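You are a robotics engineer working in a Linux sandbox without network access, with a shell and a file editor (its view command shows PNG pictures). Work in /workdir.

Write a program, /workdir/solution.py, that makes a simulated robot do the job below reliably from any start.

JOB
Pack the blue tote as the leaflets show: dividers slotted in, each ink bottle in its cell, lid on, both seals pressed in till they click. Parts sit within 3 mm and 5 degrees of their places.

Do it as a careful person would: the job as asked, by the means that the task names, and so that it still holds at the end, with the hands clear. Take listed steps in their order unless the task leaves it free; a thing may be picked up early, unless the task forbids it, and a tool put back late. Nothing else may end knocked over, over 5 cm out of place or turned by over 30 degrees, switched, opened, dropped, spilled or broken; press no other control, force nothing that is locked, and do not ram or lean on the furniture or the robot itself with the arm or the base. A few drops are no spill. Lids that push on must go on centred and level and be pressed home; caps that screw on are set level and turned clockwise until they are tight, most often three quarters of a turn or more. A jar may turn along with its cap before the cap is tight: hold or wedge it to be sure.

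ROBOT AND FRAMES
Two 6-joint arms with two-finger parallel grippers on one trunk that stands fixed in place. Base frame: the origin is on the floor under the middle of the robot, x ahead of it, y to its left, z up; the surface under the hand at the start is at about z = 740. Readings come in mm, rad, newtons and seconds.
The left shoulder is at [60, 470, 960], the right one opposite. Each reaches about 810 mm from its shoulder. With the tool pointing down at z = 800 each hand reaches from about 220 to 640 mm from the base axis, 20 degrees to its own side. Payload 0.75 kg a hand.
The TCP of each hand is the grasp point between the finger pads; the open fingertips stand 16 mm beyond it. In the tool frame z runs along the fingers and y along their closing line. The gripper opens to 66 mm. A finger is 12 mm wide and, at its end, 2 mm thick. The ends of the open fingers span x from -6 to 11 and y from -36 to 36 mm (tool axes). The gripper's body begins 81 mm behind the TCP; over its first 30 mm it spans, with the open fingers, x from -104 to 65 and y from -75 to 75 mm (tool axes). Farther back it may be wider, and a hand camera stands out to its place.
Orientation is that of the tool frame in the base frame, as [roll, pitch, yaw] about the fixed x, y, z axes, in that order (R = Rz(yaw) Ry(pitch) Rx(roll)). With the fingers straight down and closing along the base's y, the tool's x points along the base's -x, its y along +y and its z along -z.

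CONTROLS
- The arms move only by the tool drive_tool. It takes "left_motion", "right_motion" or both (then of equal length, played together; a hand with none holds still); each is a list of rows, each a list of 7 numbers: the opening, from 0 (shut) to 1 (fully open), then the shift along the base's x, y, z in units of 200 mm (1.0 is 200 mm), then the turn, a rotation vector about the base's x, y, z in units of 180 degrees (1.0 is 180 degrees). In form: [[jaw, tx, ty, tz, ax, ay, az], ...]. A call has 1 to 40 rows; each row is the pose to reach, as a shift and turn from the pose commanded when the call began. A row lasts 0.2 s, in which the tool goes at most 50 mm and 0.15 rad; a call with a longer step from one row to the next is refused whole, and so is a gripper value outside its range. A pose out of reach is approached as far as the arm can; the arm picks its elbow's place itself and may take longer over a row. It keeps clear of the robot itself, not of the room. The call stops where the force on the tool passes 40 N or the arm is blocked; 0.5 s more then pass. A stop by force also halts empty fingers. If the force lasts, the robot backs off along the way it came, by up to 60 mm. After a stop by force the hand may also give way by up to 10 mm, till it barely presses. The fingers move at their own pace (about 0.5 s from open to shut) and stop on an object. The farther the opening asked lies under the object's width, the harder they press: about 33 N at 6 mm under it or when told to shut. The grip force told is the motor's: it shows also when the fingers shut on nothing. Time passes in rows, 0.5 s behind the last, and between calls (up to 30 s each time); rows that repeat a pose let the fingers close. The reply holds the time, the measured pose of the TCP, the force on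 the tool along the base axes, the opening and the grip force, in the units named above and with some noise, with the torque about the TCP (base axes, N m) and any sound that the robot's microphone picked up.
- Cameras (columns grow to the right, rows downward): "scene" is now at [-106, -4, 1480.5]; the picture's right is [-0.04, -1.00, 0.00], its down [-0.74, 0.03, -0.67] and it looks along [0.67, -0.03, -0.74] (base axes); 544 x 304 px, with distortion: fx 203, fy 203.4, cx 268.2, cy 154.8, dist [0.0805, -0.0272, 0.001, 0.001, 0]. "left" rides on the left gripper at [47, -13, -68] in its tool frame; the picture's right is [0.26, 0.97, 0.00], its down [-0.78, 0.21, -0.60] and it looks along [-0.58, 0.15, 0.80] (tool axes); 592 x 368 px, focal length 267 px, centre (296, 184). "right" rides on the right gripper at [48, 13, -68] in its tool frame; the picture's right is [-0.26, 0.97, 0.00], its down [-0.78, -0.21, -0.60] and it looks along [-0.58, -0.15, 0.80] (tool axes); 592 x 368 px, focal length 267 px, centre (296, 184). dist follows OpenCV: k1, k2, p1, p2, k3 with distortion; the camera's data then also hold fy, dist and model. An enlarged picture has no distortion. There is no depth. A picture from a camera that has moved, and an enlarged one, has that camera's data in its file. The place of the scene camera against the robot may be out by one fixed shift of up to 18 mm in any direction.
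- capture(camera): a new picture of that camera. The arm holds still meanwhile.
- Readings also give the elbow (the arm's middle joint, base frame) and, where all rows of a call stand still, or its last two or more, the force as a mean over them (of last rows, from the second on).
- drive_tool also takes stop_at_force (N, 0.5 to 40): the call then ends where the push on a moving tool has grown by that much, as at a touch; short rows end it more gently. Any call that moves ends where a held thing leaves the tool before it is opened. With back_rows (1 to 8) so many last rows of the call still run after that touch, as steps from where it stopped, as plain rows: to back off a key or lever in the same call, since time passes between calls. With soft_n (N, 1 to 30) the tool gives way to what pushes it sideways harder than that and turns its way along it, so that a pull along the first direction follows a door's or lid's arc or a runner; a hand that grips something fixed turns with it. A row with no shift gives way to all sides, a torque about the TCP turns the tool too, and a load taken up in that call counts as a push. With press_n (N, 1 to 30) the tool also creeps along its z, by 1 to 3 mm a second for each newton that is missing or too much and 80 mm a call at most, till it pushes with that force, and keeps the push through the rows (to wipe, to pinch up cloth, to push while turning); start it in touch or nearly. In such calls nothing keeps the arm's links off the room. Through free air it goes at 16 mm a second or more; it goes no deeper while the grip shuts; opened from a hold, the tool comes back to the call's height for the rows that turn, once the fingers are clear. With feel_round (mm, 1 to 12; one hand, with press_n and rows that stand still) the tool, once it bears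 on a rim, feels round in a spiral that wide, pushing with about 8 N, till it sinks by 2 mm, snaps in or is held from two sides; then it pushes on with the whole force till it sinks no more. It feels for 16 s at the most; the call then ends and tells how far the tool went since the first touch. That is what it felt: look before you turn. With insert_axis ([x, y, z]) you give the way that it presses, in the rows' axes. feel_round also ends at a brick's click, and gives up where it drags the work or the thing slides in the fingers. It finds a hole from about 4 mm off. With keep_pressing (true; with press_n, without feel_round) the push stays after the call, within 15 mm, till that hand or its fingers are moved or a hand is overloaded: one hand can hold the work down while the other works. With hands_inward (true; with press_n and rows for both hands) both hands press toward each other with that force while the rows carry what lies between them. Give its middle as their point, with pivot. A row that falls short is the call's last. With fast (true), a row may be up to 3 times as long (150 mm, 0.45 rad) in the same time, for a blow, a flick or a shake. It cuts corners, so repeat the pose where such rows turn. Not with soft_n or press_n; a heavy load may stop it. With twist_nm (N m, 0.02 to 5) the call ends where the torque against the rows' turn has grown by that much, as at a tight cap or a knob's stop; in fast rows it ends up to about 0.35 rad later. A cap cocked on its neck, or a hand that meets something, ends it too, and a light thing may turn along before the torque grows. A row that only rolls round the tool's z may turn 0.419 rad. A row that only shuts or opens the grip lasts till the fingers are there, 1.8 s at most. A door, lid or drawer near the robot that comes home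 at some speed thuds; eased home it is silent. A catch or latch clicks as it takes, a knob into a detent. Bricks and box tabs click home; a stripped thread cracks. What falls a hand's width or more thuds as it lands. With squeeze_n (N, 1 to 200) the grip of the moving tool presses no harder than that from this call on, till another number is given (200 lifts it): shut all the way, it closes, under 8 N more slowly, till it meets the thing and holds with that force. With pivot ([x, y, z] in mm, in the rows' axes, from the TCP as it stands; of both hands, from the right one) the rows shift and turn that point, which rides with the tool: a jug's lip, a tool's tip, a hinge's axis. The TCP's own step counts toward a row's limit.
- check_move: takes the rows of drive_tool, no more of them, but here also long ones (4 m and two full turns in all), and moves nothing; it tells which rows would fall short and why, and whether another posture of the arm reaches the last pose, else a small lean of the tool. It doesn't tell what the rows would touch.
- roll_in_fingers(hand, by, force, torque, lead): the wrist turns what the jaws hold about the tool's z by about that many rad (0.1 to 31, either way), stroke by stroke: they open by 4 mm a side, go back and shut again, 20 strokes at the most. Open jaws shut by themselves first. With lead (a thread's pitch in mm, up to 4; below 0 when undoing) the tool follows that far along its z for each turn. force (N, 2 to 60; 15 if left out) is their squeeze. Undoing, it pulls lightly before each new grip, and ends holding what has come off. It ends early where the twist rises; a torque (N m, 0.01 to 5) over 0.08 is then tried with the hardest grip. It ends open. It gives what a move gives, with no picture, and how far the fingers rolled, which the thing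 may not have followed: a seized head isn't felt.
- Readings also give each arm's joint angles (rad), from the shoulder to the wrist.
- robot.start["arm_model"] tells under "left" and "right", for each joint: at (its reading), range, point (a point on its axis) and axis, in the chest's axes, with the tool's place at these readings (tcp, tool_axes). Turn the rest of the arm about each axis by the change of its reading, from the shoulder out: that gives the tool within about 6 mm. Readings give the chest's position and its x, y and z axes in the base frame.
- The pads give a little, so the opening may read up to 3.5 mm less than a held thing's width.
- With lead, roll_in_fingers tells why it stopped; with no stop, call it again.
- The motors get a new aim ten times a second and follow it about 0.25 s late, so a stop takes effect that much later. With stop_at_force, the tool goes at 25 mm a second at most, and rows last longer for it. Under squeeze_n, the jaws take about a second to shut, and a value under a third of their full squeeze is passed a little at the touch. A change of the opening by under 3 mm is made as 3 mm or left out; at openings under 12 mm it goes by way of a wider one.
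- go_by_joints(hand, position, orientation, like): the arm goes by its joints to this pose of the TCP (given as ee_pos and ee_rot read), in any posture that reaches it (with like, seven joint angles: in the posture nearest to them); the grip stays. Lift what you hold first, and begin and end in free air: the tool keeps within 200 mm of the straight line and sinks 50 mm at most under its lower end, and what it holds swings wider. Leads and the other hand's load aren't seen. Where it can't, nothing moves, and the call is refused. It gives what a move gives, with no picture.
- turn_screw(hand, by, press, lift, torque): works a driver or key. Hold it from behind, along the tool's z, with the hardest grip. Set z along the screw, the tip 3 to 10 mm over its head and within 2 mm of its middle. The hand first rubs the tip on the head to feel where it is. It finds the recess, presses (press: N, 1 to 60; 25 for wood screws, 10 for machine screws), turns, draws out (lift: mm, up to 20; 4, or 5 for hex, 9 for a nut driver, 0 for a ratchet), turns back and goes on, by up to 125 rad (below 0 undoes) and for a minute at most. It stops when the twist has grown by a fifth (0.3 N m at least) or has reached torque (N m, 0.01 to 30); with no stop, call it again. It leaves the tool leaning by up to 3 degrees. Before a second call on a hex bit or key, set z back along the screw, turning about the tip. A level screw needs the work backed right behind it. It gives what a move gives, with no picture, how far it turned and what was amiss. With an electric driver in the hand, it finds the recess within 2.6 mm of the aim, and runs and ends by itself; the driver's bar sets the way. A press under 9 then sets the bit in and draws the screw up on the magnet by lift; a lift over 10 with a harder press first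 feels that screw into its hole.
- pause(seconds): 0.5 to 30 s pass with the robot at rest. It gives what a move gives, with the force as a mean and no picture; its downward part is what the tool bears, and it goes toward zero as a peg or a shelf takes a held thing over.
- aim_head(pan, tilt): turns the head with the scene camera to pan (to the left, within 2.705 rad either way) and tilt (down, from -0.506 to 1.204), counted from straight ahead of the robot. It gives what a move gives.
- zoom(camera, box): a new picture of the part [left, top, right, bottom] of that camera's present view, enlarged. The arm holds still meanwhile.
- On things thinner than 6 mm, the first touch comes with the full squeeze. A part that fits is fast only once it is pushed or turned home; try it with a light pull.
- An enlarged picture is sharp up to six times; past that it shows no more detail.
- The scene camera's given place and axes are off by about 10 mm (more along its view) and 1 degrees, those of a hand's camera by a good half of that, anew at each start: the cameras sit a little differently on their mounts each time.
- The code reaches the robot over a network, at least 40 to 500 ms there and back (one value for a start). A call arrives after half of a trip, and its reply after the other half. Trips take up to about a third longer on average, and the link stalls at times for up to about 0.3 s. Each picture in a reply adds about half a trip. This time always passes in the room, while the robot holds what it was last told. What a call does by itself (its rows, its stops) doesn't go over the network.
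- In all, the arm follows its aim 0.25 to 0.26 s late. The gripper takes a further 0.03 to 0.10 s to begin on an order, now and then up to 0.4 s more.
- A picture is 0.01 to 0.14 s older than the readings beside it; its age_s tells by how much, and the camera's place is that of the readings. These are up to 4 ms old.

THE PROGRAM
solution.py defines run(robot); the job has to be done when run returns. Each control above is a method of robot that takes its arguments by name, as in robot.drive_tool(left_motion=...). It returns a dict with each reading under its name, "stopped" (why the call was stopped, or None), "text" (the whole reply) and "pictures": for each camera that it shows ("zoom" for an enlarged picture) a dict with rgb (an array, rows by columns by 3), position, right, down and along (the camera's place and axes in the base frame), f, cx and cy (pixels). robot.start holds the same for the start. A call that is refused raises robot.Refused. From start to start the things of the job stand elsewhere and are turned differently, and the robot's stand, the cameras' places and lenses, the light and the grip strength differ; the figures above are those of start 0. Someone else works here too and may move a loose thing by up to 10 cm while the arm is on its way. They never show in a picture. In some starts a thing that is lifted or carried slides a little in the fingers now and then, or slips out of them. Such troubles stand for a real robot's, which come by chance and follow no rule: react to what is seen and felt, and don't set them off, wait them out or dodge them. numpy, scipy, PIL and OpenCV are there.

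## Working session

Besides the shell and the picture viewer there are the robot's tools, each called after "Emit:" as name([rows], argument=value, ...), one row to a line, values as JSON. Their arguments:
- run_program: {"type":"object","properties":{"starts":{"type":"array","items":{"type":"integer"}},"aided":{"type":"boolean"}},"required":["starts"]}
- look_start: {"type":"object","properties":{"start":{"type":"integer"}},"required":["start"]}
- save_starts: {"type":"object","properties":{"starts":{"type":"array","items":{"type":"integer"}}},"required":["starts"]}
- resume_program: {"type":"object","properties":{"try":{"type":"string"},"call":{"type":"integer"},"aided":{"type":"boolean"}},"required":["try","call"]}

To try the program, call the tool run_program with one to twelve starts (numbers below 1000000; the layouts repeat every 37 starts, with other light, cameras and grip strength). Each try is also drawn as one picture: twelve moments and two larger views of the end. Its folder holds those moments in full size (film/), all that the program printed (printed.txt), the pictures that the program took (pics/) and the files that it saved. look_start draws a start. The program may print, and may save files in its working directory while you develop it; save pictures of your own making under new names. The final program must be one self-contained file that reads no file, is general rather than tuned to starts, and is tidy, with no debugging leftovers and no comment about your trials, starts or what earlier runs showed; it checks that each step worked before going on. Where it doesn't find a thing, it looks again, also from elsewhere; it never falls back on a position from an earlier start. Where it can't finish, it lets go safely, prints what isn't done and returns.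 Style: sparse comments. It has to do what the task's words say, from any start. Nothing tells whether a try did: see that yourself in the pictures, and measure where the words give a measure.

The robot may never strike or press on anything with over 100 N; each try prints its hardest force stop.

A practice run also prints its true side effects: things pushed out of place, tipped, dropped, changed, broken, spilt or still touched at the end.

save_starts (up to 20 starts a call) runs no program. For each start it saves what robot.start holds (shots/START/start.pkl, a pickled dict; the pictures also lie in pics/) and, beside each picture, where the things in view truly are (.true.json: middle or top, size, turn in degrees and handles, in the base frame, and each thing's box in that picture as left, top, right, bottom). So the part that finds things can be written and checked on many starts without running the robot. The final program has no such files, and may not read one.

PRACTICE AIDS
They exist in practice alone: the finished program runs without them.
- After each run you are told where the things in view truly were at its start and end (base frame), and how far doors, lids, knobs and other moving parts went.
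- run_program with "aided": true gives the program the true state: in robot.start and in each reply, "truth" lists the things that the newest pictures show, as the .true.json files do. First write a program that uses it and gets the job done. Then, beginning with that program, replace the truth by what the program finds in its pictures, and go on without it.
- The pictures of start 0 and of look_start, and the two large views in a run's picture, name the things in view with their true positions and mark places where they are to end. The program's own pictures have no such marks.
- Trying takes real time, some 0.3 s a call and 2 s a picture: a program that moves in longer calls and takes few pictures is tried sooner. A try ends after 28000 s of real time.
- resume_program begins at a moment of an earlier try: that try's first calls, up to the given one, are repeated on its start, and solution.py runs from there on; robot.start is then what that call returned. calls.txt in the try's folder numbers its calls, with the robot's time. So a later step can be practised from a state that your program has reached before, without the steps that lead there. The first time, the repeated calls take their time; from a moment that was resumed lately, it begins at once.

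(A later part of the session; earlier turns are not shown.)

```bash
cd /workdir && cat src/f_room.py
```

```text
# ---------------------------------------------------------------- the table and what is on it

SLOTS = [(LONG, flat(0, 36, 0, 8))] + [(SHORT, flat(x, y, 0, 8)) for x, y in ((-78, 0), (78, 0), (-78, -36), (78, -36))]
# For each kind of thing: how many there are, and the heights, half size and roundness of the patch that it shows.
KINDS = {TOTE: (1, [50], (135, 100), False), RACK: (1, [25], (150, 60), False), LID: (1, [12], (162, 70), False),
         HOLDER: (1, [18], (48, 19), False), **{BOTTLE[c]: (2, [42, 52, 64], (22, 22), True) for c in ("green", "yellow", "red")},
         BOTTLE["black"]: (2, [12, 30, 46, 62], (22, 22), True), SEAL: (2, [10], (11, 11), True)}
REVERSED = pose((0, 0, 48), rx(np.pi))
FOREARM = Shape("link", None, [block((0, 300), (-35, 35), (-35, 35))])


class Room:
    """Knows the arms, the cameras and the things, and looks at them."""

    def __init__(self, robot):
        self.robot, self.rig = robot, Rig(robot.start)
        self.arms = {hand: Arm(robot, hand) for hand in HANDS}
        self.things, self.casts, self.held, self.trims, self.last, self.table = [], {}, {}, {}, None, None
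        self.tote, self.fallen, self.rng = Thing(TOTE, flat(520, 0, np.pi / 2)), set(), np.random.default_rng(1)
        self.frames = {hand: robot.start["pictures"][hand] for hand in HANDS}

    def rest_joints(self, hand):
        """At rest a hand keeps out of the way, and its camera watches the tote from the side."""
        x, y = np.clip(self.tote.pose[:2, 3], (470, -240), (600, 240))
        across = max(260, 370 + SIDE[hand] * y)
        R = rx(SIDE[hand] * np.arctan2(across, 340)) @ DOWN
        return inverse(hand, self.lookout(hand, (x, y, TABLE + RIM), R, 1.05 * np.hypot(across, 340), 0.4))

    def bodies(self, camera):
        for hand, (thing, grip) in self.held.items():
            thing.pose = self.arms[hand].tool() @ inv(grip)
        found = [(t, t.shape, t.pose) for t in self.things] + [("trunk", TRUNK, np.eye(4))]
        for hand, arm in self.arms.items():
            elbow, wrist, T = links(hand, arm.q + arm.offset)
            found.append((hand, gripper(round(arm.width), hand == camera), T))
            if hand != camera:
                along = unit(wrist - elbow)
                across = unit(np.cross(Z, along))
                found.append((hand, FOREARM, pose(elbow, np.c_[along, across, np.cross(along, across)])))
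        return found

    def snap(self, camera, points=None):
        """A picture; with points, an enlarged one that holds them."""
        whole = self.frames[camera]
        size = np.array(whole["rgb"].shape[1::-1])
        if points is None:
            picture = self.robot.capture(camera=camera)["pictures"][camera]
        else:
            C = apply(inv(self.rig.camera(camera, self.arms[camera].q if camera in HANDS else None)), points)
            uv = C[:, :2] / np.maximum(C[:, 2:], 20)
            if whole.get("dist") is not None:
                r2 = (uv ** 2).sum(1, keepdims=True)
                uv = uv * (1 + whole["dist"][0] * r2 + whole["dist"][1] * r2 ** 2)
            uv = uv * whole["f"] + [whole["cx"], whole["cy"]]
            half = size * np.clip(0.55 * (np.ptp(uv, axis=0) / size).max(), 1 / 12, 0.499)
            middle = np.clip((uv.min(0) + uv.max(0)) / 2, half, size - half)
            box = [float(v) for v in np.r_[middle - half, middle + half]]
            picture = self.robot.zoom(camera=camera, box=box)["pictures"]["zoom"]
        view = View(picture, camera, self.arms[camera].q if camera in HANDS else None)
        view.pose, view.bodies = self.rig.camera(camera, view.q), self.bodies(camera)
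        view.vague = [thing for thing, grip in self.held.values()]
        if camera in self.trims:
            view.pose, view.trimmed = self.trims[camera] @ view.pose, True
        self.balance(view)
        return view

    def balance(self, view):
        """The camera's colour cast and the picture's brightness, told by the bare table."""
        casts = self.casts.setdefault(view.camera, [])
        P = MAP[40:240:5, 130:630:5].reshape(-1, 3)
        P = P[view.inside(view.project(P))]
        P = P[~view.covered(P, grow=8)]
        if len(P) > 40:
            rgb = lookup(cv2.blur(view.rgb, (3, 3)), view.project(P)[None])[0]
            hue, middle = chroma(rgb), TABLE_HUE + (np.median(casts, 0) if casts else 0)
            for width in (0.25, 0.15, 0.1, 0.08):
                bare = np.linalg.norm(hue - middle, axis=1) < width
                middle = np.median(hue[bare], 0) if bare.any() else middle
            if bare.mean() > 0.3:
                view.level = np.median(rgb[bare, 0])
                if bare.sum() > 150:
                    casts.append(middle - TABLE_HUE)
        if casts:
            view.cast = np.median(casts, 0).astype(np.float32)

    def overview(self):
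        half = np.array([(x, y, TABLE + 30) for x in (280, 760) for y in (0, 630)] + [(210, 300, TABLE)])
        return [self.snap("scene", half * [1, s, 1]) for s in (1, -1)]

    def plan_view(self, views, colour, heights):
        """How much each map cell, taken at these heights, shows the colour where no known body accounts for it."""
        total, count = np.zeros((2,) + MAP.shape[:2], np.float32)
        known = [(t, t.shape, t.pose) for t in self.things if t.group is not TOTE or colour != self.top().shape.colour]
        for view in views:
            shown = np.maximum(view.member(colour), view.member("grey") if colour == "black" else 0)
            for owner, shape, T in [b for b in view.bodies if isinstance(b[0], str)] + known:
                if shape.colour == colour or colour in ("grey", "black"):
                    for solid in shape.solids:
                        view.blot(shown, apply(T, solid.corners))
            for height in heights:
                uv = view.project(MAP + height * Z)
                total += lookup(shown, uv) * view.inside(uv)
                count += view.inside(uv)
        return total / np.maximum(count, 1)

    def measure_table(self, views):
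        """The part of the table that lies before the leaflets."""
        bare = cv2.morphologyEx((self.plan_view(views, "table", [0]) > 0.3).astype(np.uint8), cv2.MORPH_OPEN, np.ones((7, 7)))
        parts = cv2.connectedComponents(bare)[1]
        central = np.bincount(parts[MAP_X < 680][:, np.abs(MAP_Y) < 430].ravel())
        bare = np.isin(parts, 1 + np.flatnonzero(central[1:] > 1500))
        area = cv2.fillConvexPoly(np.zeros(bare.shape, np.uint8), cv2.convexHull(np.argwhere(bare)[:, ::-1].astype(np.int32)), 1)
        far = max(660, np.percentile((bare * MAP_X[:, None]).max(0)[np.abs(MAP_Y) < 300], 70))
        area[MAP_X > far] = 0
        self.table = Table(2 * cv2.distanceTransform(np.pad(area, 1), cv2.DIST_L2, 3)[1:-1, 1:-1], far)

    def spots(self, views, colour, heights, half, round_=False, most=5):
        """Likely places (x, y, yaw) of a patch of this colour and half size."""
        shown = self.plan_view(views, colour, heights)
        n = int(norm(half) / 2) + 22
        grid = 2.0 * np.stack(np.mgrid[-n:n + 1, -n:n + 1], -1)
        yaws, scores = [0.0] if round_ else np.arange(30) * np.pi / 30, []
        for yaw in yaws:
            local = np.abs(grid @ rz(yaw)[:2, :2])
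            out = np.linalg.norm(local, axis=2) - half[0] if round_ else (local - half).max(2)
            core, halo = out < 0, (out > 14) & (out < 32)
            scores.append(cv2.filter2D(shown, -1, (core / core.sum() - 0.6 * halo / halo.sum()).astype(np.float32)))
        scores = np.array(scores)
        best, found = scores.max(0), []
        best[self.table.inland < 0.6 * min(half) if self.table else MAP_X > 700] = 0
        while len(found) < most and best.max() > 0.15:
            i, j = np.unravel_index(best.argmax(), best.shape)
            found.append((MAP_X[i], MAP_Y[j], yaws[scores[:, i, j].argmax()]))
            best[np.linalg.norm(MAP - MAP[i, j], axis=2) < max(22, 1.6 * min(half))] = 0
        return found

    def begin(self):
        for hand, arm in self.arms.items():
            arm.home(self.rest_joints(hand))
        self.robot.aim_head(pan=0.0, tilt=0.85)
        self.frames["scene"] = self.robot.capture(camera="scene")["pictures"]["scene"]
        self.rig.head = camera_of(self.frames["scene"])
        self.moor()
        for hand in HANDS:
            for attempt in range(4):
                before = copy.deepcopy(self.rig)
                if self.calibrate(hand):
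                    break
                self.rig = before
                self.moor()
            else:
                raise Trouble(f"the {hand} arm could not be calibrated")
        for hand, arm in self.arms.items():
            arm.offset = self.rig.offset(hand)
        self.measure_table(self.overview())

    def guesses(self, top, views):
        """Poses at which the tote or its lid may stand, each with a close view."""
        (heights, half), z, was = KINDS[top.shape][1:3], top.pose[2, 3], yaw_of(top.pose)
        for x, y, yaw in self.spots(views, top.shape.colour, np.add(heights, z - TABLE), half, most=3):
            T = flat(x, y, was + wrap(yaw - was, np.pi), z)
            view = self.close_up(Thing(top.shape, T), margin=50)
            for swing in (0, 8, -8, 16, -16, 24, -24):
                yield T @ flat(0, 0, swing * DEG, 0), view

    def moor(self):
        """Finds the tote, by which the arms are calibrated."""
        self.things = []
        for attempt in range(3):
            for T, view in self.guesses(self.tote, self.overview()):
                self.rig.moor(T)
                if self.rig.learn(view, self.tote):
                    self.tote.pose, self.things = self.rig.tote(), [self.tote]
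                    return
        raise Trouble("the tote is not to be seen")

    def lookout(self, hand, target, R, distance, up=0.33):
        """The tool pose that has the target in the open part of the hand camera's picture."""
        return pose(target - R @ apply(self.rig.lens(hand), distance * unit([0, -up, 1])), R)

    def calibrate(self, hand):
        """Views the tote from several poses; tells whether that worked and the tote has stayed where it was."""
        arm, rig = self.arms[hand], self.rig
        target, home = apply(rig.tote(), RIM * Z), bearing_of(hand, rig.tote()[:3, 3])
        T = np.array([self.lookout(hand, target, leaning(home + b, t, r), d)
                      for b, t, r, d in self.rng.uniform((-1, 0, -1.7, 270), (1, 1.1, 1.7, 430), (500, 4))])
        T = T[(strain(hand, T) < 2.2) & (T[:, 2, 3] > TABLE + 200) & (T[:, 1, 3] * SIDE[hand] < 120)][:60]
        choices = [(q, rig.slopes(hand, q, False)[1]) for q in inverses(hand, T)[0]]
        noise, views, spare = spread(0.5, 0.5, 0.6, 0.15, 0.12, 0.08), [], max(0, len(choices) - 11)
        while len(choices) > spare and len(views) < 7:
            worth = [np.linalg.slogdet(J @ rig.doubt @ J.T + noise)[1] - 0.5 * np.abs(q - arm.q).max() for q, J in choices]
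            arm.jaw = OPEN if len(views) < 4 else 44
            arm.swing(choices.pop(int(np.argmax(worth)))[0], pace=40)
            view = self.snap(hand)
            if rig.learn(view, self.tote):
                views.append((view, round(arm.width)))
        fingers = 0
        for view, width in views:
            view.pose = rig.camera(hand, view.q)
            fingers += rig.learn(view, Thing(gripper(width), None))
        arm.jaw = OPEN
        arm.swing(self.rest_joints(hand), pace=40)
        self.tote.pose = rig.tote()
        fit = Fit(TOTE, self.tote.pose, resting(self.tote, 4, 2), [self.close_up(self.tote)], self.tote)
        return len(views) >= 5 and fingers >= 2 and fit.sure() and norm(gap(self.tote.pose, fit.pose)[:3]) < 2.5

    def bulk(self, arm):
        """Points on the gripper and its load, and the things that they have to clear."""
        points, load = np.vstack(hand_skin(round(max(arm.jaw, arm.width))))[::3], None
        if arm.hand in self.held:
            load, grip = self.held[arm.hand]
            points = np.vstack([points, apply(inv(grip), load.shape.skin)])
        return points, [t for t in self.things if t is not load] + self.table.fixtures

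    def above(self, arm, T, margin=8):
        """The lowest tool pose over T that is clear of everything."""
        points, things = self.bulk(arm)
        return shifted(T, max(0, Relief(things, T).rise(T[None], points, margin).max()) * Z)

    def travel(self, arm, goal, pace=35.0):
        """Takes the tool to the goal, high enough to clear everything on the way."""
        if arm.adrift:
            with contextlib.suppress(self.robot.Refused):
                arm.home(arm.q)
        hand, start = arm.hand, arm.tool()
        self.trims.pop(hand, None)
        points, things = self.bulk(arm)
        relief = Relief(things, [flat(x, y, 0) for x in (0, 900) for y in (-900, 900)])
        lows = [apply(T, points)[:, 2].min() for T in (start, goal)]
        far = norm((start - goal)[:2, 3]) > 150
        for level in np.arange(TABLE + RIM + 8 if far else min(lows + [1000]), 1100, 12):
            a, b = (arm.joints(within_reach(hand, shifted(T, (level - low) * Z)) if level > low else T) for T, low in zip((start, goal), lows))
            T = np.array([forward(hand, q + arm.offset) for q in np.linspace(a, b, int(np.abs(b - a).max() / 0.04) + 2)])
            if relief.rise(T, points, 16).max() <= 0:
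                break
        stops = [q for q, low in zip((a, b), lows) if level > low + 1]
        must(arm.swing(*stops, arm.joints(goal), pace=pace), "the arm was stopped")

    def rest(self, hand):
        arm = self.arms[hand]
        if np.abs(arm.q - self.rest_joints(hand)).max() > 0.05:
            self.travel(arm, forward(hand, self.rest_joints(hand) + arm.offset), 45)
        if hand not in self.held and arm.jaw < OPEN:
            arm.grip(OPEN, 3)

    def vantage(self, hand, points, choices, but=None):
        """Of (tool pose, cost) choices, the best one from which the hand's camera sees the points."""
        T, cost = np.reshape([c[0] for c in choices], (-1, 4, 4)), np.array([c[1] for c in choices])
        cost = cost + strain(hand, T)
        T, cost = T[cost < np.inf], cost[cost < np.inf]
        if not len(T):
            return None
        cost += np.where(Relief(self.things + self.table.fixtures, T).rise(T, np.vstack(hand_skin(OPEN))[::3], 16)[0] < 0, 0, np.inf)
        for other, arm in self.arms.items():
            if other != hand:
                body = np.linspace(arm.tool()[:3, 3], links(other, arm.q)[1], 4)
                apart = [np.linalg.norm(T[:, None, :3, 3] - back * T[:, None, :3, 2] - body, axis=2).min(1) for back in (0, 100, 200)]
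                cost[np.min(apart, 0) < 210] = np.inf
        view, best, bound = View(self.frames[hand], hand), None, np.inf
        still = [b for b in self.bodies(hand) if b[0] != hand]
        for i in np.argsort(cost)[:40]:
            if cost[i] >= bound:
                break
            view.pose, view.bodies = T[i] @ self.rig.lens(hand), still + [(hand, gripper(round(self.arms[hand].jaw), True), T[i])]
            seen = (view.inside(view.project(points), 8) & ~view.covered(points, but)).mean()
            if cost[i] + 8 * (1 - seen) < bound and seen > 0.3:
                best, bound = T[i], cost[i] + 8 * (1 - seen)
        return best

    def find(self, shape):
        return [t for t in self.things if t.shape is shape]

    def top(self):
        """The tote, or its lid once that is on."""
        return next((t for t in self.find(LID) if t.place is not None), self.tote)

    def shove(self, thing, T):
        step = T @ inv(thing.pose)
        for t in {thing} | {t for t in self.things if thing.group and t.group is thing.group}:
            t.pose = step @ t.pose

    def refit(self, thing, views, doubt):
        """Fits the thing near its pose, a seal either way round, and moves it there if it is really seen."""
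        fit = Fit(thing.shape, thing.pose, doubt, views, thing)
        if thing.shape is SEAL:
            other = Fit(SEAL, fit.pose @ REVERSED, doubt, views, thing)
            fit = other if 2 * other.count - other.expected > 2 * fit.count - fit.expected + 8 else fit
        if not fit.sure() or thing is not self.tote and not self.coverage(thing, fit.pose, views) > 0.22:
            return None
        if thing in self.things:
            self.shove(thing, fit.pose)
        thing.pose = fit.pose
        return fit

    @staticmethod
    def coverage(thing, T, views, least=1):
        """How much of the thing's visible surface, at the pose T, has its colour."""
        P, shown = apply(T, thing.shape.core), []
        for view in views:
            seen = view.inside(view.project(P)) & ~view.covered(P, thing)
            if seen.any():
                shown += list(lookup(view.member(thing.shape.colour), view.project(P[seen])[None])[0])
        return np.mean(shown) if len(shown) >= least else np.nan

    def close_up(self, thing, camera="scene", margin=12):
        corners = thing.shape.corners
        return self.snap(camera, apply(thing.pose, corners + margin * np.sign(corners - thing.shape.middle)))

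    def stirred(self, thing, views):
        """Whether the picture has changed where the thing stands."""
        P, changes = apply(thing.pose, thing.shape.skin), []
        for old, new in zip(self.last, views):
            seen = new.inside(new.project(P)) & ~new.covered(P, thing) & ~old.covered(P, thing)
            if seen.any():
                a, b = (lookup(cv2.blur(v.rgb, (3, 3)), new.project(P[seen])[None])[0] / v.level for v in (old, new))
                changes += list(np.abs(a - b).max(1) > 0.1 + 0.15 * np.minimum(a, b).max(1))
        return len(changes) > 0.25 * len(P) and np.mean(changes) > 0.15

    def lacking(self):
        counts = {**{shape: kind[0] for shape, kind in KINDS.items()}, LONG: 1, SHORT: 3}
        return [shape for shape, n in counts.items() if sum(t.shape is shape for t in self.things) < n]

    def examine(self, shape, guesses, view, mm, deg):
        """The guesses that fit, with their scores."""
        found = []
        for T in guesses:
            thing = Thing(shape, T)
            fit = self.refit(thing, [view], resting(thing, mm, deg)) and self.refit(thing, [view], resting(thing, 2, 3))
            if fit:
                found.append((fit.share + self.coverage(thing, thing.pose, [view]), thing))
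        return found

    def adopt(self, found):
        for score, thing in sorted(found, key=lambda f: -f[0]):
            core = apply(thing.pose, thing.shape.core)
            taken = max((np.mean(s.distance(apply(inv(t.pose), core)) < 0) for t in self.things for s in t.shape.solids), default=0)
            if score > 0.85 and taken < 0.1 and thing.shape in self.lacking():
                self.things.append(thing)

    def identify(self, shape, x, y, yaw, camera):
        """The poses in which the shape fits at this spot, standing or lying on whatever is there."""
        T = flat(x, y, wrap(yaw + np.pi / 2, np.pi) - np.pi / 2)
        ground = Relief(self.things, T).rise(np.array([shifted(T, 8 * d) for d in (X, -X, Y, -Y)]), [(0, 0, 0)], 1).min() - 1
        T = shifted(T, ground * (ground < 25) * Z)
        view = self.close_up(Thing(shape, T @ LYING[SEAL] if shape is SEAL else T), camera, 25)
        if shape is SEAL:
            usual, toppled, mm, deg = T @ shape.turns[:12:2] @ LYING[SEAL], [T @ pose(-16 * Z) @ REVERSED], 5, 12
        else:
            usual = [T @ flat(0, 0, swing * DEG, 0) for swing in ((0,) if shape in BOTTLES else (0, 8, -8))]
            toppled, mm, deg = T @ shape.turns[::2] @ LYING[shape] if shape in BOTTLES else [], 11, 4
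        found = self.examine(shape, usual, view, mm, deg)
        if shape in self.fallen:
            found += [(score - 0.15, thing) for score, thing in self.examine(shape, toppled, view, mm, 12)]
        return found

    def seek(self, views):
        """Looks in these views for whatever is not known."""
        camera = views[0].camera
        for shape in self.lacking():
            for view in views:
                view.bodies = self.bodies(camera)
            found = []
            if shape in KINDS:
                for spot in self.spots(views, shape.colour, *KINDS[shape][1:]):
                    found += self.identify(shape, *spot, camera)
                    self.adopt([f for f in found if f[0] > 1.5])
                    if shape not in self.lacking():
                        break
            for rack in self.find(RACK):
                for kind, at in SLOTS:
                    if kind is shape and all(norm((t.pose - rack.pose @ at)[:3, 3]) > 15 for t in self.find(shape)):
                        view = self.close_up(Thing(shape, rack.pose @ at), camera, 25)
                        for score, thing in self.examine(shape, [rack.pose @ at], view, 2, 1):
                            thing.group = RACK
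                            found.append((score, thing))
            self.adopt(found)

    def track_tote(self, views):
        """Finds the tote, open or closed, also where it has been moved to with all that is in it."""
        top = self.top()
        before = top.pose
        if self.refit(top, [self.close_up(top)], resting(top, 5, 3)):
            return
        for T, view in self.guesses(top, views):
            self.shove(top, T)
            if self.refit(top, [view], resting(top, 25, 4)) and self.refit(top, [self.close_up(top)], resting(top, 5, 3)):
                return
        self.shove(top, before)
        raise Trouble("the tote is not to be seen")

    def survey(self):
        """Brings the places of all things up to date."""
        for hand in HANDS:
            self.rest(hand)
        self.trims = {}
        views = self.overview()
        self.track_tote(views)
        held = [thing for thing, grip in self.held.values()]
        for thing in [t for t in self.things if t not in held and (not t.group or t.shape is RACK)]:
            if thing.failures or self.stirred(thing, views):
                if not self.refit(thing, [self.close_up(thing)], resting(thing, 5, 3)):
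                    self.things = [t for t in self.things if t is not thing and not (thing.shape is RACK and t.group is RACK)]
        self.last = views
        self.seek(views)

    def search(self):
        """Looks with the hands' cameras for whatever is not known, most of all where the scene camera cannot see."""
        P = MAP[::10, ::10][self.table.inland[::10, ::10] > 0] + 10 * Z
        for t in self.things:
            P = P[np.min([s.distance(apply(inv(t.pose), P)) for s in t.shape.solids], 0) > 8]
        hidden = self.last[0].covered(P)
        for P in (P[hidden], P, P[hidden], P):
            for hand, arm in self.arms.items():
                mine = P[P[:, 1] * SIDE[hand] < 0]
                if self.lacking() and len(mine) and hand not in self.held:
                    home = bearing_of(hand, mine.mean(0))
                    choices = [(self.lookout(hand, mine.mean(0), leaning(home + b, t, r), d), 0) for b, t, r, d in self.rng.uniform(
                        (-1, 0, -1.7, 300), (1, 0.8, 1.7, 450), (150, 4))]
                    T = self.vantage(hand, mine, [c for c in choices if c[0][2, 3] > TABLE + 170])
                    if T is not None:
                        self.travel(arm, T)
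                        self.seek([self.snap(hand)])
                        self.rest(hand)
```

```bash
cd /workdir && cat src/g_work.py
```

```text
# ---------------------------------------------------------------- handling

MASS = {LONG: 0.03, SHORT: 0.015, LID: 0.15, SEAL: 0.0, TOTE: 0.0, **{b: 0.1 for b in BOTTLES}}
# The heights over its place at which a part is lined up and at which it has found its way in.
ENTRY = {LONG: (65, 43), SHORT: (65, 43), LID: (12, 0), SEAL: (20, 7), **{b: (58, 25) for b in BOTTLES}}


class Packer(Room):
    """Carries out the planner's moves."""

    def __init__(self, robot):
        super().__init__(robot)
        self.begun, self.missed, self.fresh, self.left = None, [], None, []

    def visit(self, arm, thing, R):
        """A view of the thing from close by, with the tool turned as nearly like R as may be."""
        P = apply(thing.pose, thing.shape.core)
        P = P[P[:, 2] >= np.median(P[:, 2])]
        upright = unit(np.cross(R[:, 2], -Z)) * np.arccos(np.clip(-R[2, 2], -1, 1))
        near = 130 + 0.7 * thing.shape.radius
        choices = [(self.lookout(arm.hand, P.mean(0), turn(s * upright) @ R, near + d), d / 60 + 2 * s * norm(upright))
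                   for d in (0, 30, 70, 120, 180) for s in (0, 0.35, 0.7, 1)]
        T = self.vantage(arm.hand, P, choices, thing)
        if T is None:
            return self.close_up(thing)
        self.travel(arm, T)
        return self.snap(arm.hand) if thing.shape.radius > 50 else self.close_up(thing, arm.hand)

    def surroundings(self, arm, thing):
        """The hand's and the scene camera's views of the thing and the place below the hand."""
        below = arm.tool()[:3, 3] * [1, 1, 0] + [(x, y, TABLE) for x in (-90, 90) for y in (-130, 130)]
        return [self.snap(arm.hand), self.snap("scene", np.vstack([below, apply(thing.pose, thing.shape.corners)]))]

    def check_near(self, thing, views):
        """Raises Trouble if the thing or a loose neighbour is missing from its place."""
        for t in self.things:
            if t is thing is not self.tote or not t.group and not thing.failures and norm((t.pose - thing.pose)[:2, 3]) < 150 + t.shape.radius:
                must(not self.coverage(t, t.pose, views, len(t.shape.core) / 2) < 0.12, f"the {t.name} is not where it was")

    def opening(self, thing, T, width):
        """How wide the fingers may open round the thing at the tool pose T."""
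        if not width:
            return 0
        relief = Relief([t for t in self.things if t is not thing] + self.table.fixtures, T)
        costs = {width + more: relief.crowding(T[None], width + more)[0] for more in (9, 14, 20)}
        return max(w for w, cost in costs.items() if cost <= costs[width + 9] < np.inf or w == width + 9)

    def approach(self, arm, move):
        """Looks at the thing from close by, and brings the fingers down to it."""
        thing, planned = move.thing, move.thing.pose
        mark = self.find(RACK)[0] if thing.group is RACK else thing
        arm.jaw = OPEN
        view = self.visit(arm, thing, (thing.pose @ move.take)[:3, :3])
        must(self.refit(mark, [view], resting(mark, 2.5, 1.5 if mark.group else 3)), f"the {mark.name} is not where it was")
        must(norm(gap(planned, thing.pose)[3:]) < 20 * DEG, f"the {thing.name} lies another way round")
        over = within_reach(arm.hand, self.above(arm, thing.pose @ move.take, 16), 595)
        self.travel(arm, over)
        views = self.surroundings(arm, mark)
        self.check_near(mark, views)
        fit = Fit(mark.shape, mark.pose, resting(mark, 1, 0.5 if mark.group else 2), views[:1], mark)
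        must(fit.share > (0.6 if mark.shape.radius > 150 else 0.35) or fit.expected < 40, f"the {mark.name} is not where it was")
        if fit.share > 0.7 and fit.count > 30:
            self.shove(mark, fit.pose)
        T = thing.pose @ move.take
        arm.grip(self.opening(thing, T, move.width), 2)
        for height in sorted({self.above(arm, T)[2, 3] - T[2, 3], 12}, reverse=True):
            must(arm.slide(within_reach(arm.hand, shifted(T, height * Z), 597)), "the hand was stopped")
            arm.settle(within_reach(arm.hand, shifted(T, height * Z), 597), 1.0, 3, learn=height > 12)
        must(arm.slide(T, learn=False), "the hand was stopped")
        must(norm(arm.settle(T, 1.0, 3, learn=False) * [0.7, 0.7, 1]) < 3.5, f"the hand does not get round the {thing.name}")

    def rake(self, arm, move):
        self.approach(arm, move)
        self.things.remove(move.thing)
        arm.slide(shifted(move.thing.pose @ move.take, move.step), 4, learn=False)
        self.withdraw(arm)

    def grasp(self, arm, move):
        thing = move.thing
        self.approach(arm, move)
        grip = inv(thing.pose) @ arm.tool()
        must(max(1.2, 0.78 * move.width - 1) < arm.grip(0) < move.width + 3, f"the {thing.name} is not between the fingers")
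        if thing is not self.top():
            self.held[arm.hand] = thing, move.take @ nudge(gap(move.take, grip) * [1, 0, 1, 0, 1, 0])
            thing.group, arm.load, self.begun = None, MASS[thing.shape], move

    def release(self, arm, thing, width):
        if self.held.pop(arm.hand, None):
            self.begun = None
        arm.load = 0.0
        arm.grip(self.opening(thing, arm.tool(), width))
        self.withdraw(arm)

    def withdraw(self, arm):
        over = within_reach(arm.hand, shifted(self.above(arm, arm.tool(), 8), 3 * Z), 595)
        must(arm.slide(over, 8, learn=False), "the hand was stopped")

    def register(self, views, mark):
        """Corrects the views' poses by a thing whose place is known; gives those that can be relied on."""
        fits = {}
        for view in views:
            doubt = spread(1.2, 1.2, 0.3, 0.05, 0.05, 0.3) if view.trimmed else spread(1.5, 1.5, 1, 0.25, 0.25, 0.4)
            doubt = moved(doubt, pose(-mark.shape.middle))
            if view.camera in HANDS and not view.trimmed:
                doubt += moved(spread(0.3, 0.3, 0.3, 0.2, 0.2, 0.2), inv(view.pose) @ mark.pose)
            fits[view] = Fit(mark.shape, mark.pose, doubt, [view], mark)
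        good = [view for view, fit in fits.items() if fit.sure(20)]
        must(good or all(fit.expected < 60 for fit in fits.values()), f"the {mark.name} is not where it was")
        for view in good:
            view.pose = mark.pose @ inv(fits[view].pose) @ view.pose
        return [view for view in views if view in good or view.trimmed]

    def sight(self, arm, mark, error, play, needed=True):
        """Measures how the load sits in the fingers, and gives the tool's true pose within the one that is read."""
        thing, grip = self.held[arm.hand]
        views = self.surroundings(arm, mark or thing)
        own = views[0]
        own.pose = arm.tool() @ error @ self.rig.lens(arm.hand)
        if mark:
            both = np.vstack([apply(t.pose, t.shape.corners) for t in (thing, mark)])
            views = self.register(views + [self.snap(OTHER[arm.hand], both)], mark)
        else:
            self.check_near(thing, views)
        tool, fits = own.pose @ inv(self.rig.lens(arm.hand)), []
        for mm, deg in ((1.5 * play, play * (0.15 if thing.shape in BOTTLES else 1.5)), (6, 8)):
            doubt = spread(mm, 0.4, mm, min(deg, 0.6), deg, min(deg, 0.6)) + (own not in views) * spread(2, 2, 2, 0.5, 0.5, 0.5)
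            fits.append(Fit(thing.shape, tool @ inv(grip), moved(doubt, inv(grip)), views, thing))
        fit = fits[fits[1].share > fits[0].share + 0.1]
        if fit.sure(10):
            self.held[arm.hand] = thing, inv(fit.pose) @ tool
        must(fit.sure(10) or not needed and arm.width > 0.6 * self.begun.width, f"the {thing.name} is not seen in the hand")
        return inv(arm.tool()) @ tool

    def aim(self, arm, goal, height, error):
        """The pose to be read when the load is at this height over the goal."""
        return shifted(goal @ self.held[arm.hand][1] @ inv(error), height * Z)

    def bring(self, arm, goal, height, error, free=True):
        """Takes the load to this height over the goal; tells how far above that it stays."""
        T = self.aim(arm, goal, height, error)
        must(arm.slide(T, 4, free and height > 10), "the hand was stopped")
        if free:
            arm.settle(T, 0.6, point=apply(inv(T), goal[:3, 3] + height * Z), learn=height > 10)
        return arm.tool()[2, 3] - T[2, 3]

    def entered(self, arm, goal, error):
        """Whether the load stands straight in the mouth of its place."""
        thing, grip = self.held[arm.hand]
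        off = inv(goal) @ arm.tool() @ error @ inv(grip)
        return norm(off[:2, 3]) < 3 and off[2, 3] < ENTRY[thing.shape][1] + 4.5 and norm(off[:2, 2]) < 4 * DEG

    def lower(self, arm, goal, mark, error):
        """Leads the load in; tells whether it may be let go. A divider that binds in the fingers slides home by itself."""
        thing = self.held[arm.hand][0]
        inside = ENTRY[thing.shape][1]
        if thing.shape in BOTTLES:
            if self.bring(arm, goal, inside, error) > 5:
                return False
            early = self.bring(arm, goal, 1.5, error)
            return early < 4 or self.bring(arm, goal, early + 2.5, error) < 4
        if not self.entered(arm, goal, error):
            self.bring(arm, goal, inside, error, False)
        error = self.sight(arm, mark, error, 0.5, False)
        if not self.entered(arm, goal, error):
            return False
        if thing.shape not in DIVIDERS:
            self.press(arm, self.aim(arm, goal, 0, error), 55 if thing.shape is SEAL else 20)
            return thing.shape is LID or arm.snapped
        for height in (32, 21, 11, 2):
            if self.aim(arm, goal, height, error)[2, 3] < arm.tool()[2, 3]:
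                if self.bring(arm, goal, height, error, False) > 5 + 5 * min(thing.failures, 2):
                    break
        return arm.follow([arm.q] * 2, learn=False)

    def insert(self, arm, goal, mark):
        """Lines the load up over its place and leads it in; if it catches, tries a little to either side."""
        thing, error = self.held[arm.hand][0], np.eye(4)
        arm.snapped = False
        if thing.shape in DIVIDERS and self.entered(arm, goal, error) and self.lower(arm, goal, mark, error):
            return
        self.withdraw(arm)
        T, mouth = self.aim(arm, goal, 0, error), ENTRY[thing.shape][0]
        clear = max(mouth, self.above(arm, T)[2, 3] - T[2, 3])
        self.travel(arm, shifted(T, clear * Z), 25)
        sideways = 1.4 * (thing.shape not in BOTTLES) * (X if thing.failures % 2 else Y)
        for goal in (goal, goal @ pose(sideways), goal @ pose(-sideways)):
            error = self.sight(arm, mark, error, 1)
            if clear > mouth + 10:
                self.bring(arm, goal, clear, error)
            self.bring(arm, goal, mouth, error)
            error = self.sight(arm, mark, error, 0.6)
            self.bring(arm, goal, mouth, error)
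            if self.lower(arm, goal, mark, error):
                return
            self.bring(arm, goal, clear, error, False)
        raise Trouble(f"the {thing.name} does not go in")

    def press(self, arm, T, most):
        """Pushes straight down at T, harder step by step, till it clicks."""
        for force in range(0, most + 1, 5):
            arm.load = -force / 9.81
            ran = arm.follow([arm.joints(T)] * 2, learn=False)
            if arm.snapped or not ran:
                break
        arm.load = 0.0
        arm.follow([arm.q] * 2, learn=False)

    def audit(self):
        """Ties the resting cameras to the tote, and checks the part last packed; before the lid, all the bottles."""
        top = self.top()
        views = self.register([self.close_up(top, camera) for camera in ("scene",) + HANDS if camera not in self.held], top)
        self.trims = {view.camera: view.pose @ inv(self.rig.camera(view.camera, view.q)) for view in views}
        packed = [t for t in self.things if t.place is not None and top is self.tote]
        for thing in [t for t in packed if t is self.fresh or t.shape in BOTTLES and self.undone()[0] is LID]:
            T, middle, slotted = thing.pose, thing.shape.middle, thing.shape in DIVIDERS
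            wide = spread(0.5, 1, 14, 1, 4, 1) if slotted else spread(5, 5, 3, 3, 3, 1)
            fits = [Fit(thing.shape, T, moved(doubt, pose(-middle)), views, thing) for doubt in (spread(1.5, 1.5, 0.4, 0.2, 0.2, 0.2), wide)]
            fit = fits[fits[1].share > fits[0].share + 0.1]
            miss = gap(T @ pose(middle), fit.pose @ pose(middle))
            slack = 4 if slotted else 2.2 if placing(thing.place, top.pose[None]).min() < 5 else 3
            if fit.share > 0.5 and (norm(miss[int(slotted):3]) > slack or norm(miss[3:5]) > 4 * DEG):
                thing.pose, thing.place, thing.group = fit.pose, None, None
                thing.failures += 1
            elif fit.share < 0.5 and self.coverage(thing, T, views) < 0.2:
                self.things.remove(thing)
            else:
                thing.failures = 0
        self.fresh = None

    def set_down(self, arm, goal, mark=None):
        self.travel(arm, self.above(arm, self.aim(arm, goal, 0, np.eye(4)), 16), 25)
        error = self.sight(arm, mark, np.eye(4), 1, False)
        self.bring(arm, goal, 6, error)
        self.bring(arm, goal, -1, error, False)

    def carry(self, arm, move):
        thing, mark = move.thing, self.top()
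        goal = move.goal @ move.leave @ inv(move.take)
        if move.place is None:
            self.withdraw(arm)
            self.set_down(arm, goal, mark if goal[2, 3] > TABLE + RIM else None)
        else:
            self.insert(arm, goal, mark)
        thing.pose, thing.place, thing.group = goal, move.place, None if move.place is None else TOTE
        self.release(arm, move.thing, move.width)
        if move.place is None:
            thing.failures = 0
        else:
            self.fresh, self.left = thing, []

    def drag(self, arm, move):
        """Pulls in stages, each time aiming ahead by as much as the tote has held the hand back."""
        self.left.append(self.tote.pose)
        goal, lead = move.goal @ inv(move.thing.pose) @ arm.tool(), np.zeros(3)
        for T in line(arm.tool(), goal, 30) + [goal] * 2:
            ahead = shifted(T @ pose(R=turn(lead[2] * T[2, :3])), np.r_[lead[:2], 0])
            slid = arm.slide(within_reach(arm.hand, ahead, 597), 4, learn=False)
            if not slid:
                break
            lag = np.r_[(T - arm.tool())[:2, 3], rotvec(T[:3, :3] @ arm.tool()[:3, :3].T)[2]]
            lead = np.clip(lead + 0.8 * lag, (-20, -20, -0.12), (20, 20, 0.12))
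        arm.follow([arm.q] * 2, learn=False)
        self.shove(move.thing, move.goal if slid else arm.tool() @ inv(move.take))
        self.release(arm, move.thing, move.width)

    def perform(self, move):
        arm = self.arms[move.hand]
        if isinstance(move, Push):
            return self.rake(arm, move)
        if arm.hand not in self.held:
            self.grasp(arm, move)
        return self.drag(arm, move) if move.thing is self.top() else self.carry(arm, move)

    def check_hold(self):
        """Forgets a thing that has slipped out of the fingers."""
        move = self.begun
        if move and self.arms[move.hand].width < max(1.2, 0.6 * move.width):
            self.things.remove(move.thing)
            self.fallen.add(move.thing.shape)
            self.release(self.arms[move.hand], move.thing, move.width)

    def recover(self, move):
        """Draws back after a failed move, keeping hold of what is still in the hand."""
        arm = self.arms[move.hand]
        move.thing.failures += 1
        if arm.hand in self.held:
            self.check_hold()
            self.withdraw(arm)
        else:
            self.release(arm, move.thing, max(move.width, arm.width - 9))

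    def next_move(self):
        for attempt in range(4):
            with contextlib.suppress(Trouble):
                self.check_hold()
                self.survey()
                if self.lacking() != self.missed or attempt:
                    self.search()
                    self.missed = self.lacking()
                self.audit()
                move = Planner(self.things, self.table, self.begun).next(self.left)
                if move:
                    return move
        raise Trouble(f"no {self.undone()[0].name} is in sight and reach")

    def undone(self):
        return [shape for k, (step, shape, at) in enumerate(PLACES) if all(t.place != k for t in self.things)]

    def work(self):
        self.begin()
        for count in range(70):
            if not self.undone():
                return
            move = self.next_move()
            must(move.thing.failures < 8, f"the {move.thing.name} could not be handled")
            try:
                self.perform(move)
            except (Trouble, self.robot.Refused) as trouble:
                print(f"trying again: {trouble}")
                with contextlib.suppress(Trouble):
                    self.recover(move)

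    def finish(self):
        """Puts back whatever is still held, and takes the hands clear."""
        for hand, arm in self.arms.items():
            with contextlib.suppress(Trouble, self.robot.Refused):
                if hand in self.held:
                    self.set_down(arm, self.begun.origin)
                    self.release(arm, self.begun.thing, self.begun.width)
                if self.table:
                    self.rest(hand)


def run(robot):
    packer = Packer(robot)
    try:
        packer.work()
    except (Trouble, robot.Refused) as trouble:
        print(f"stopped: {trouble}")
    finally:
        packer.finish()
    undone = packer.undone()
    print("not in place: " + ", ".join(shape.name for shape in undone) if undone else "the tote is packed and sealed")
```

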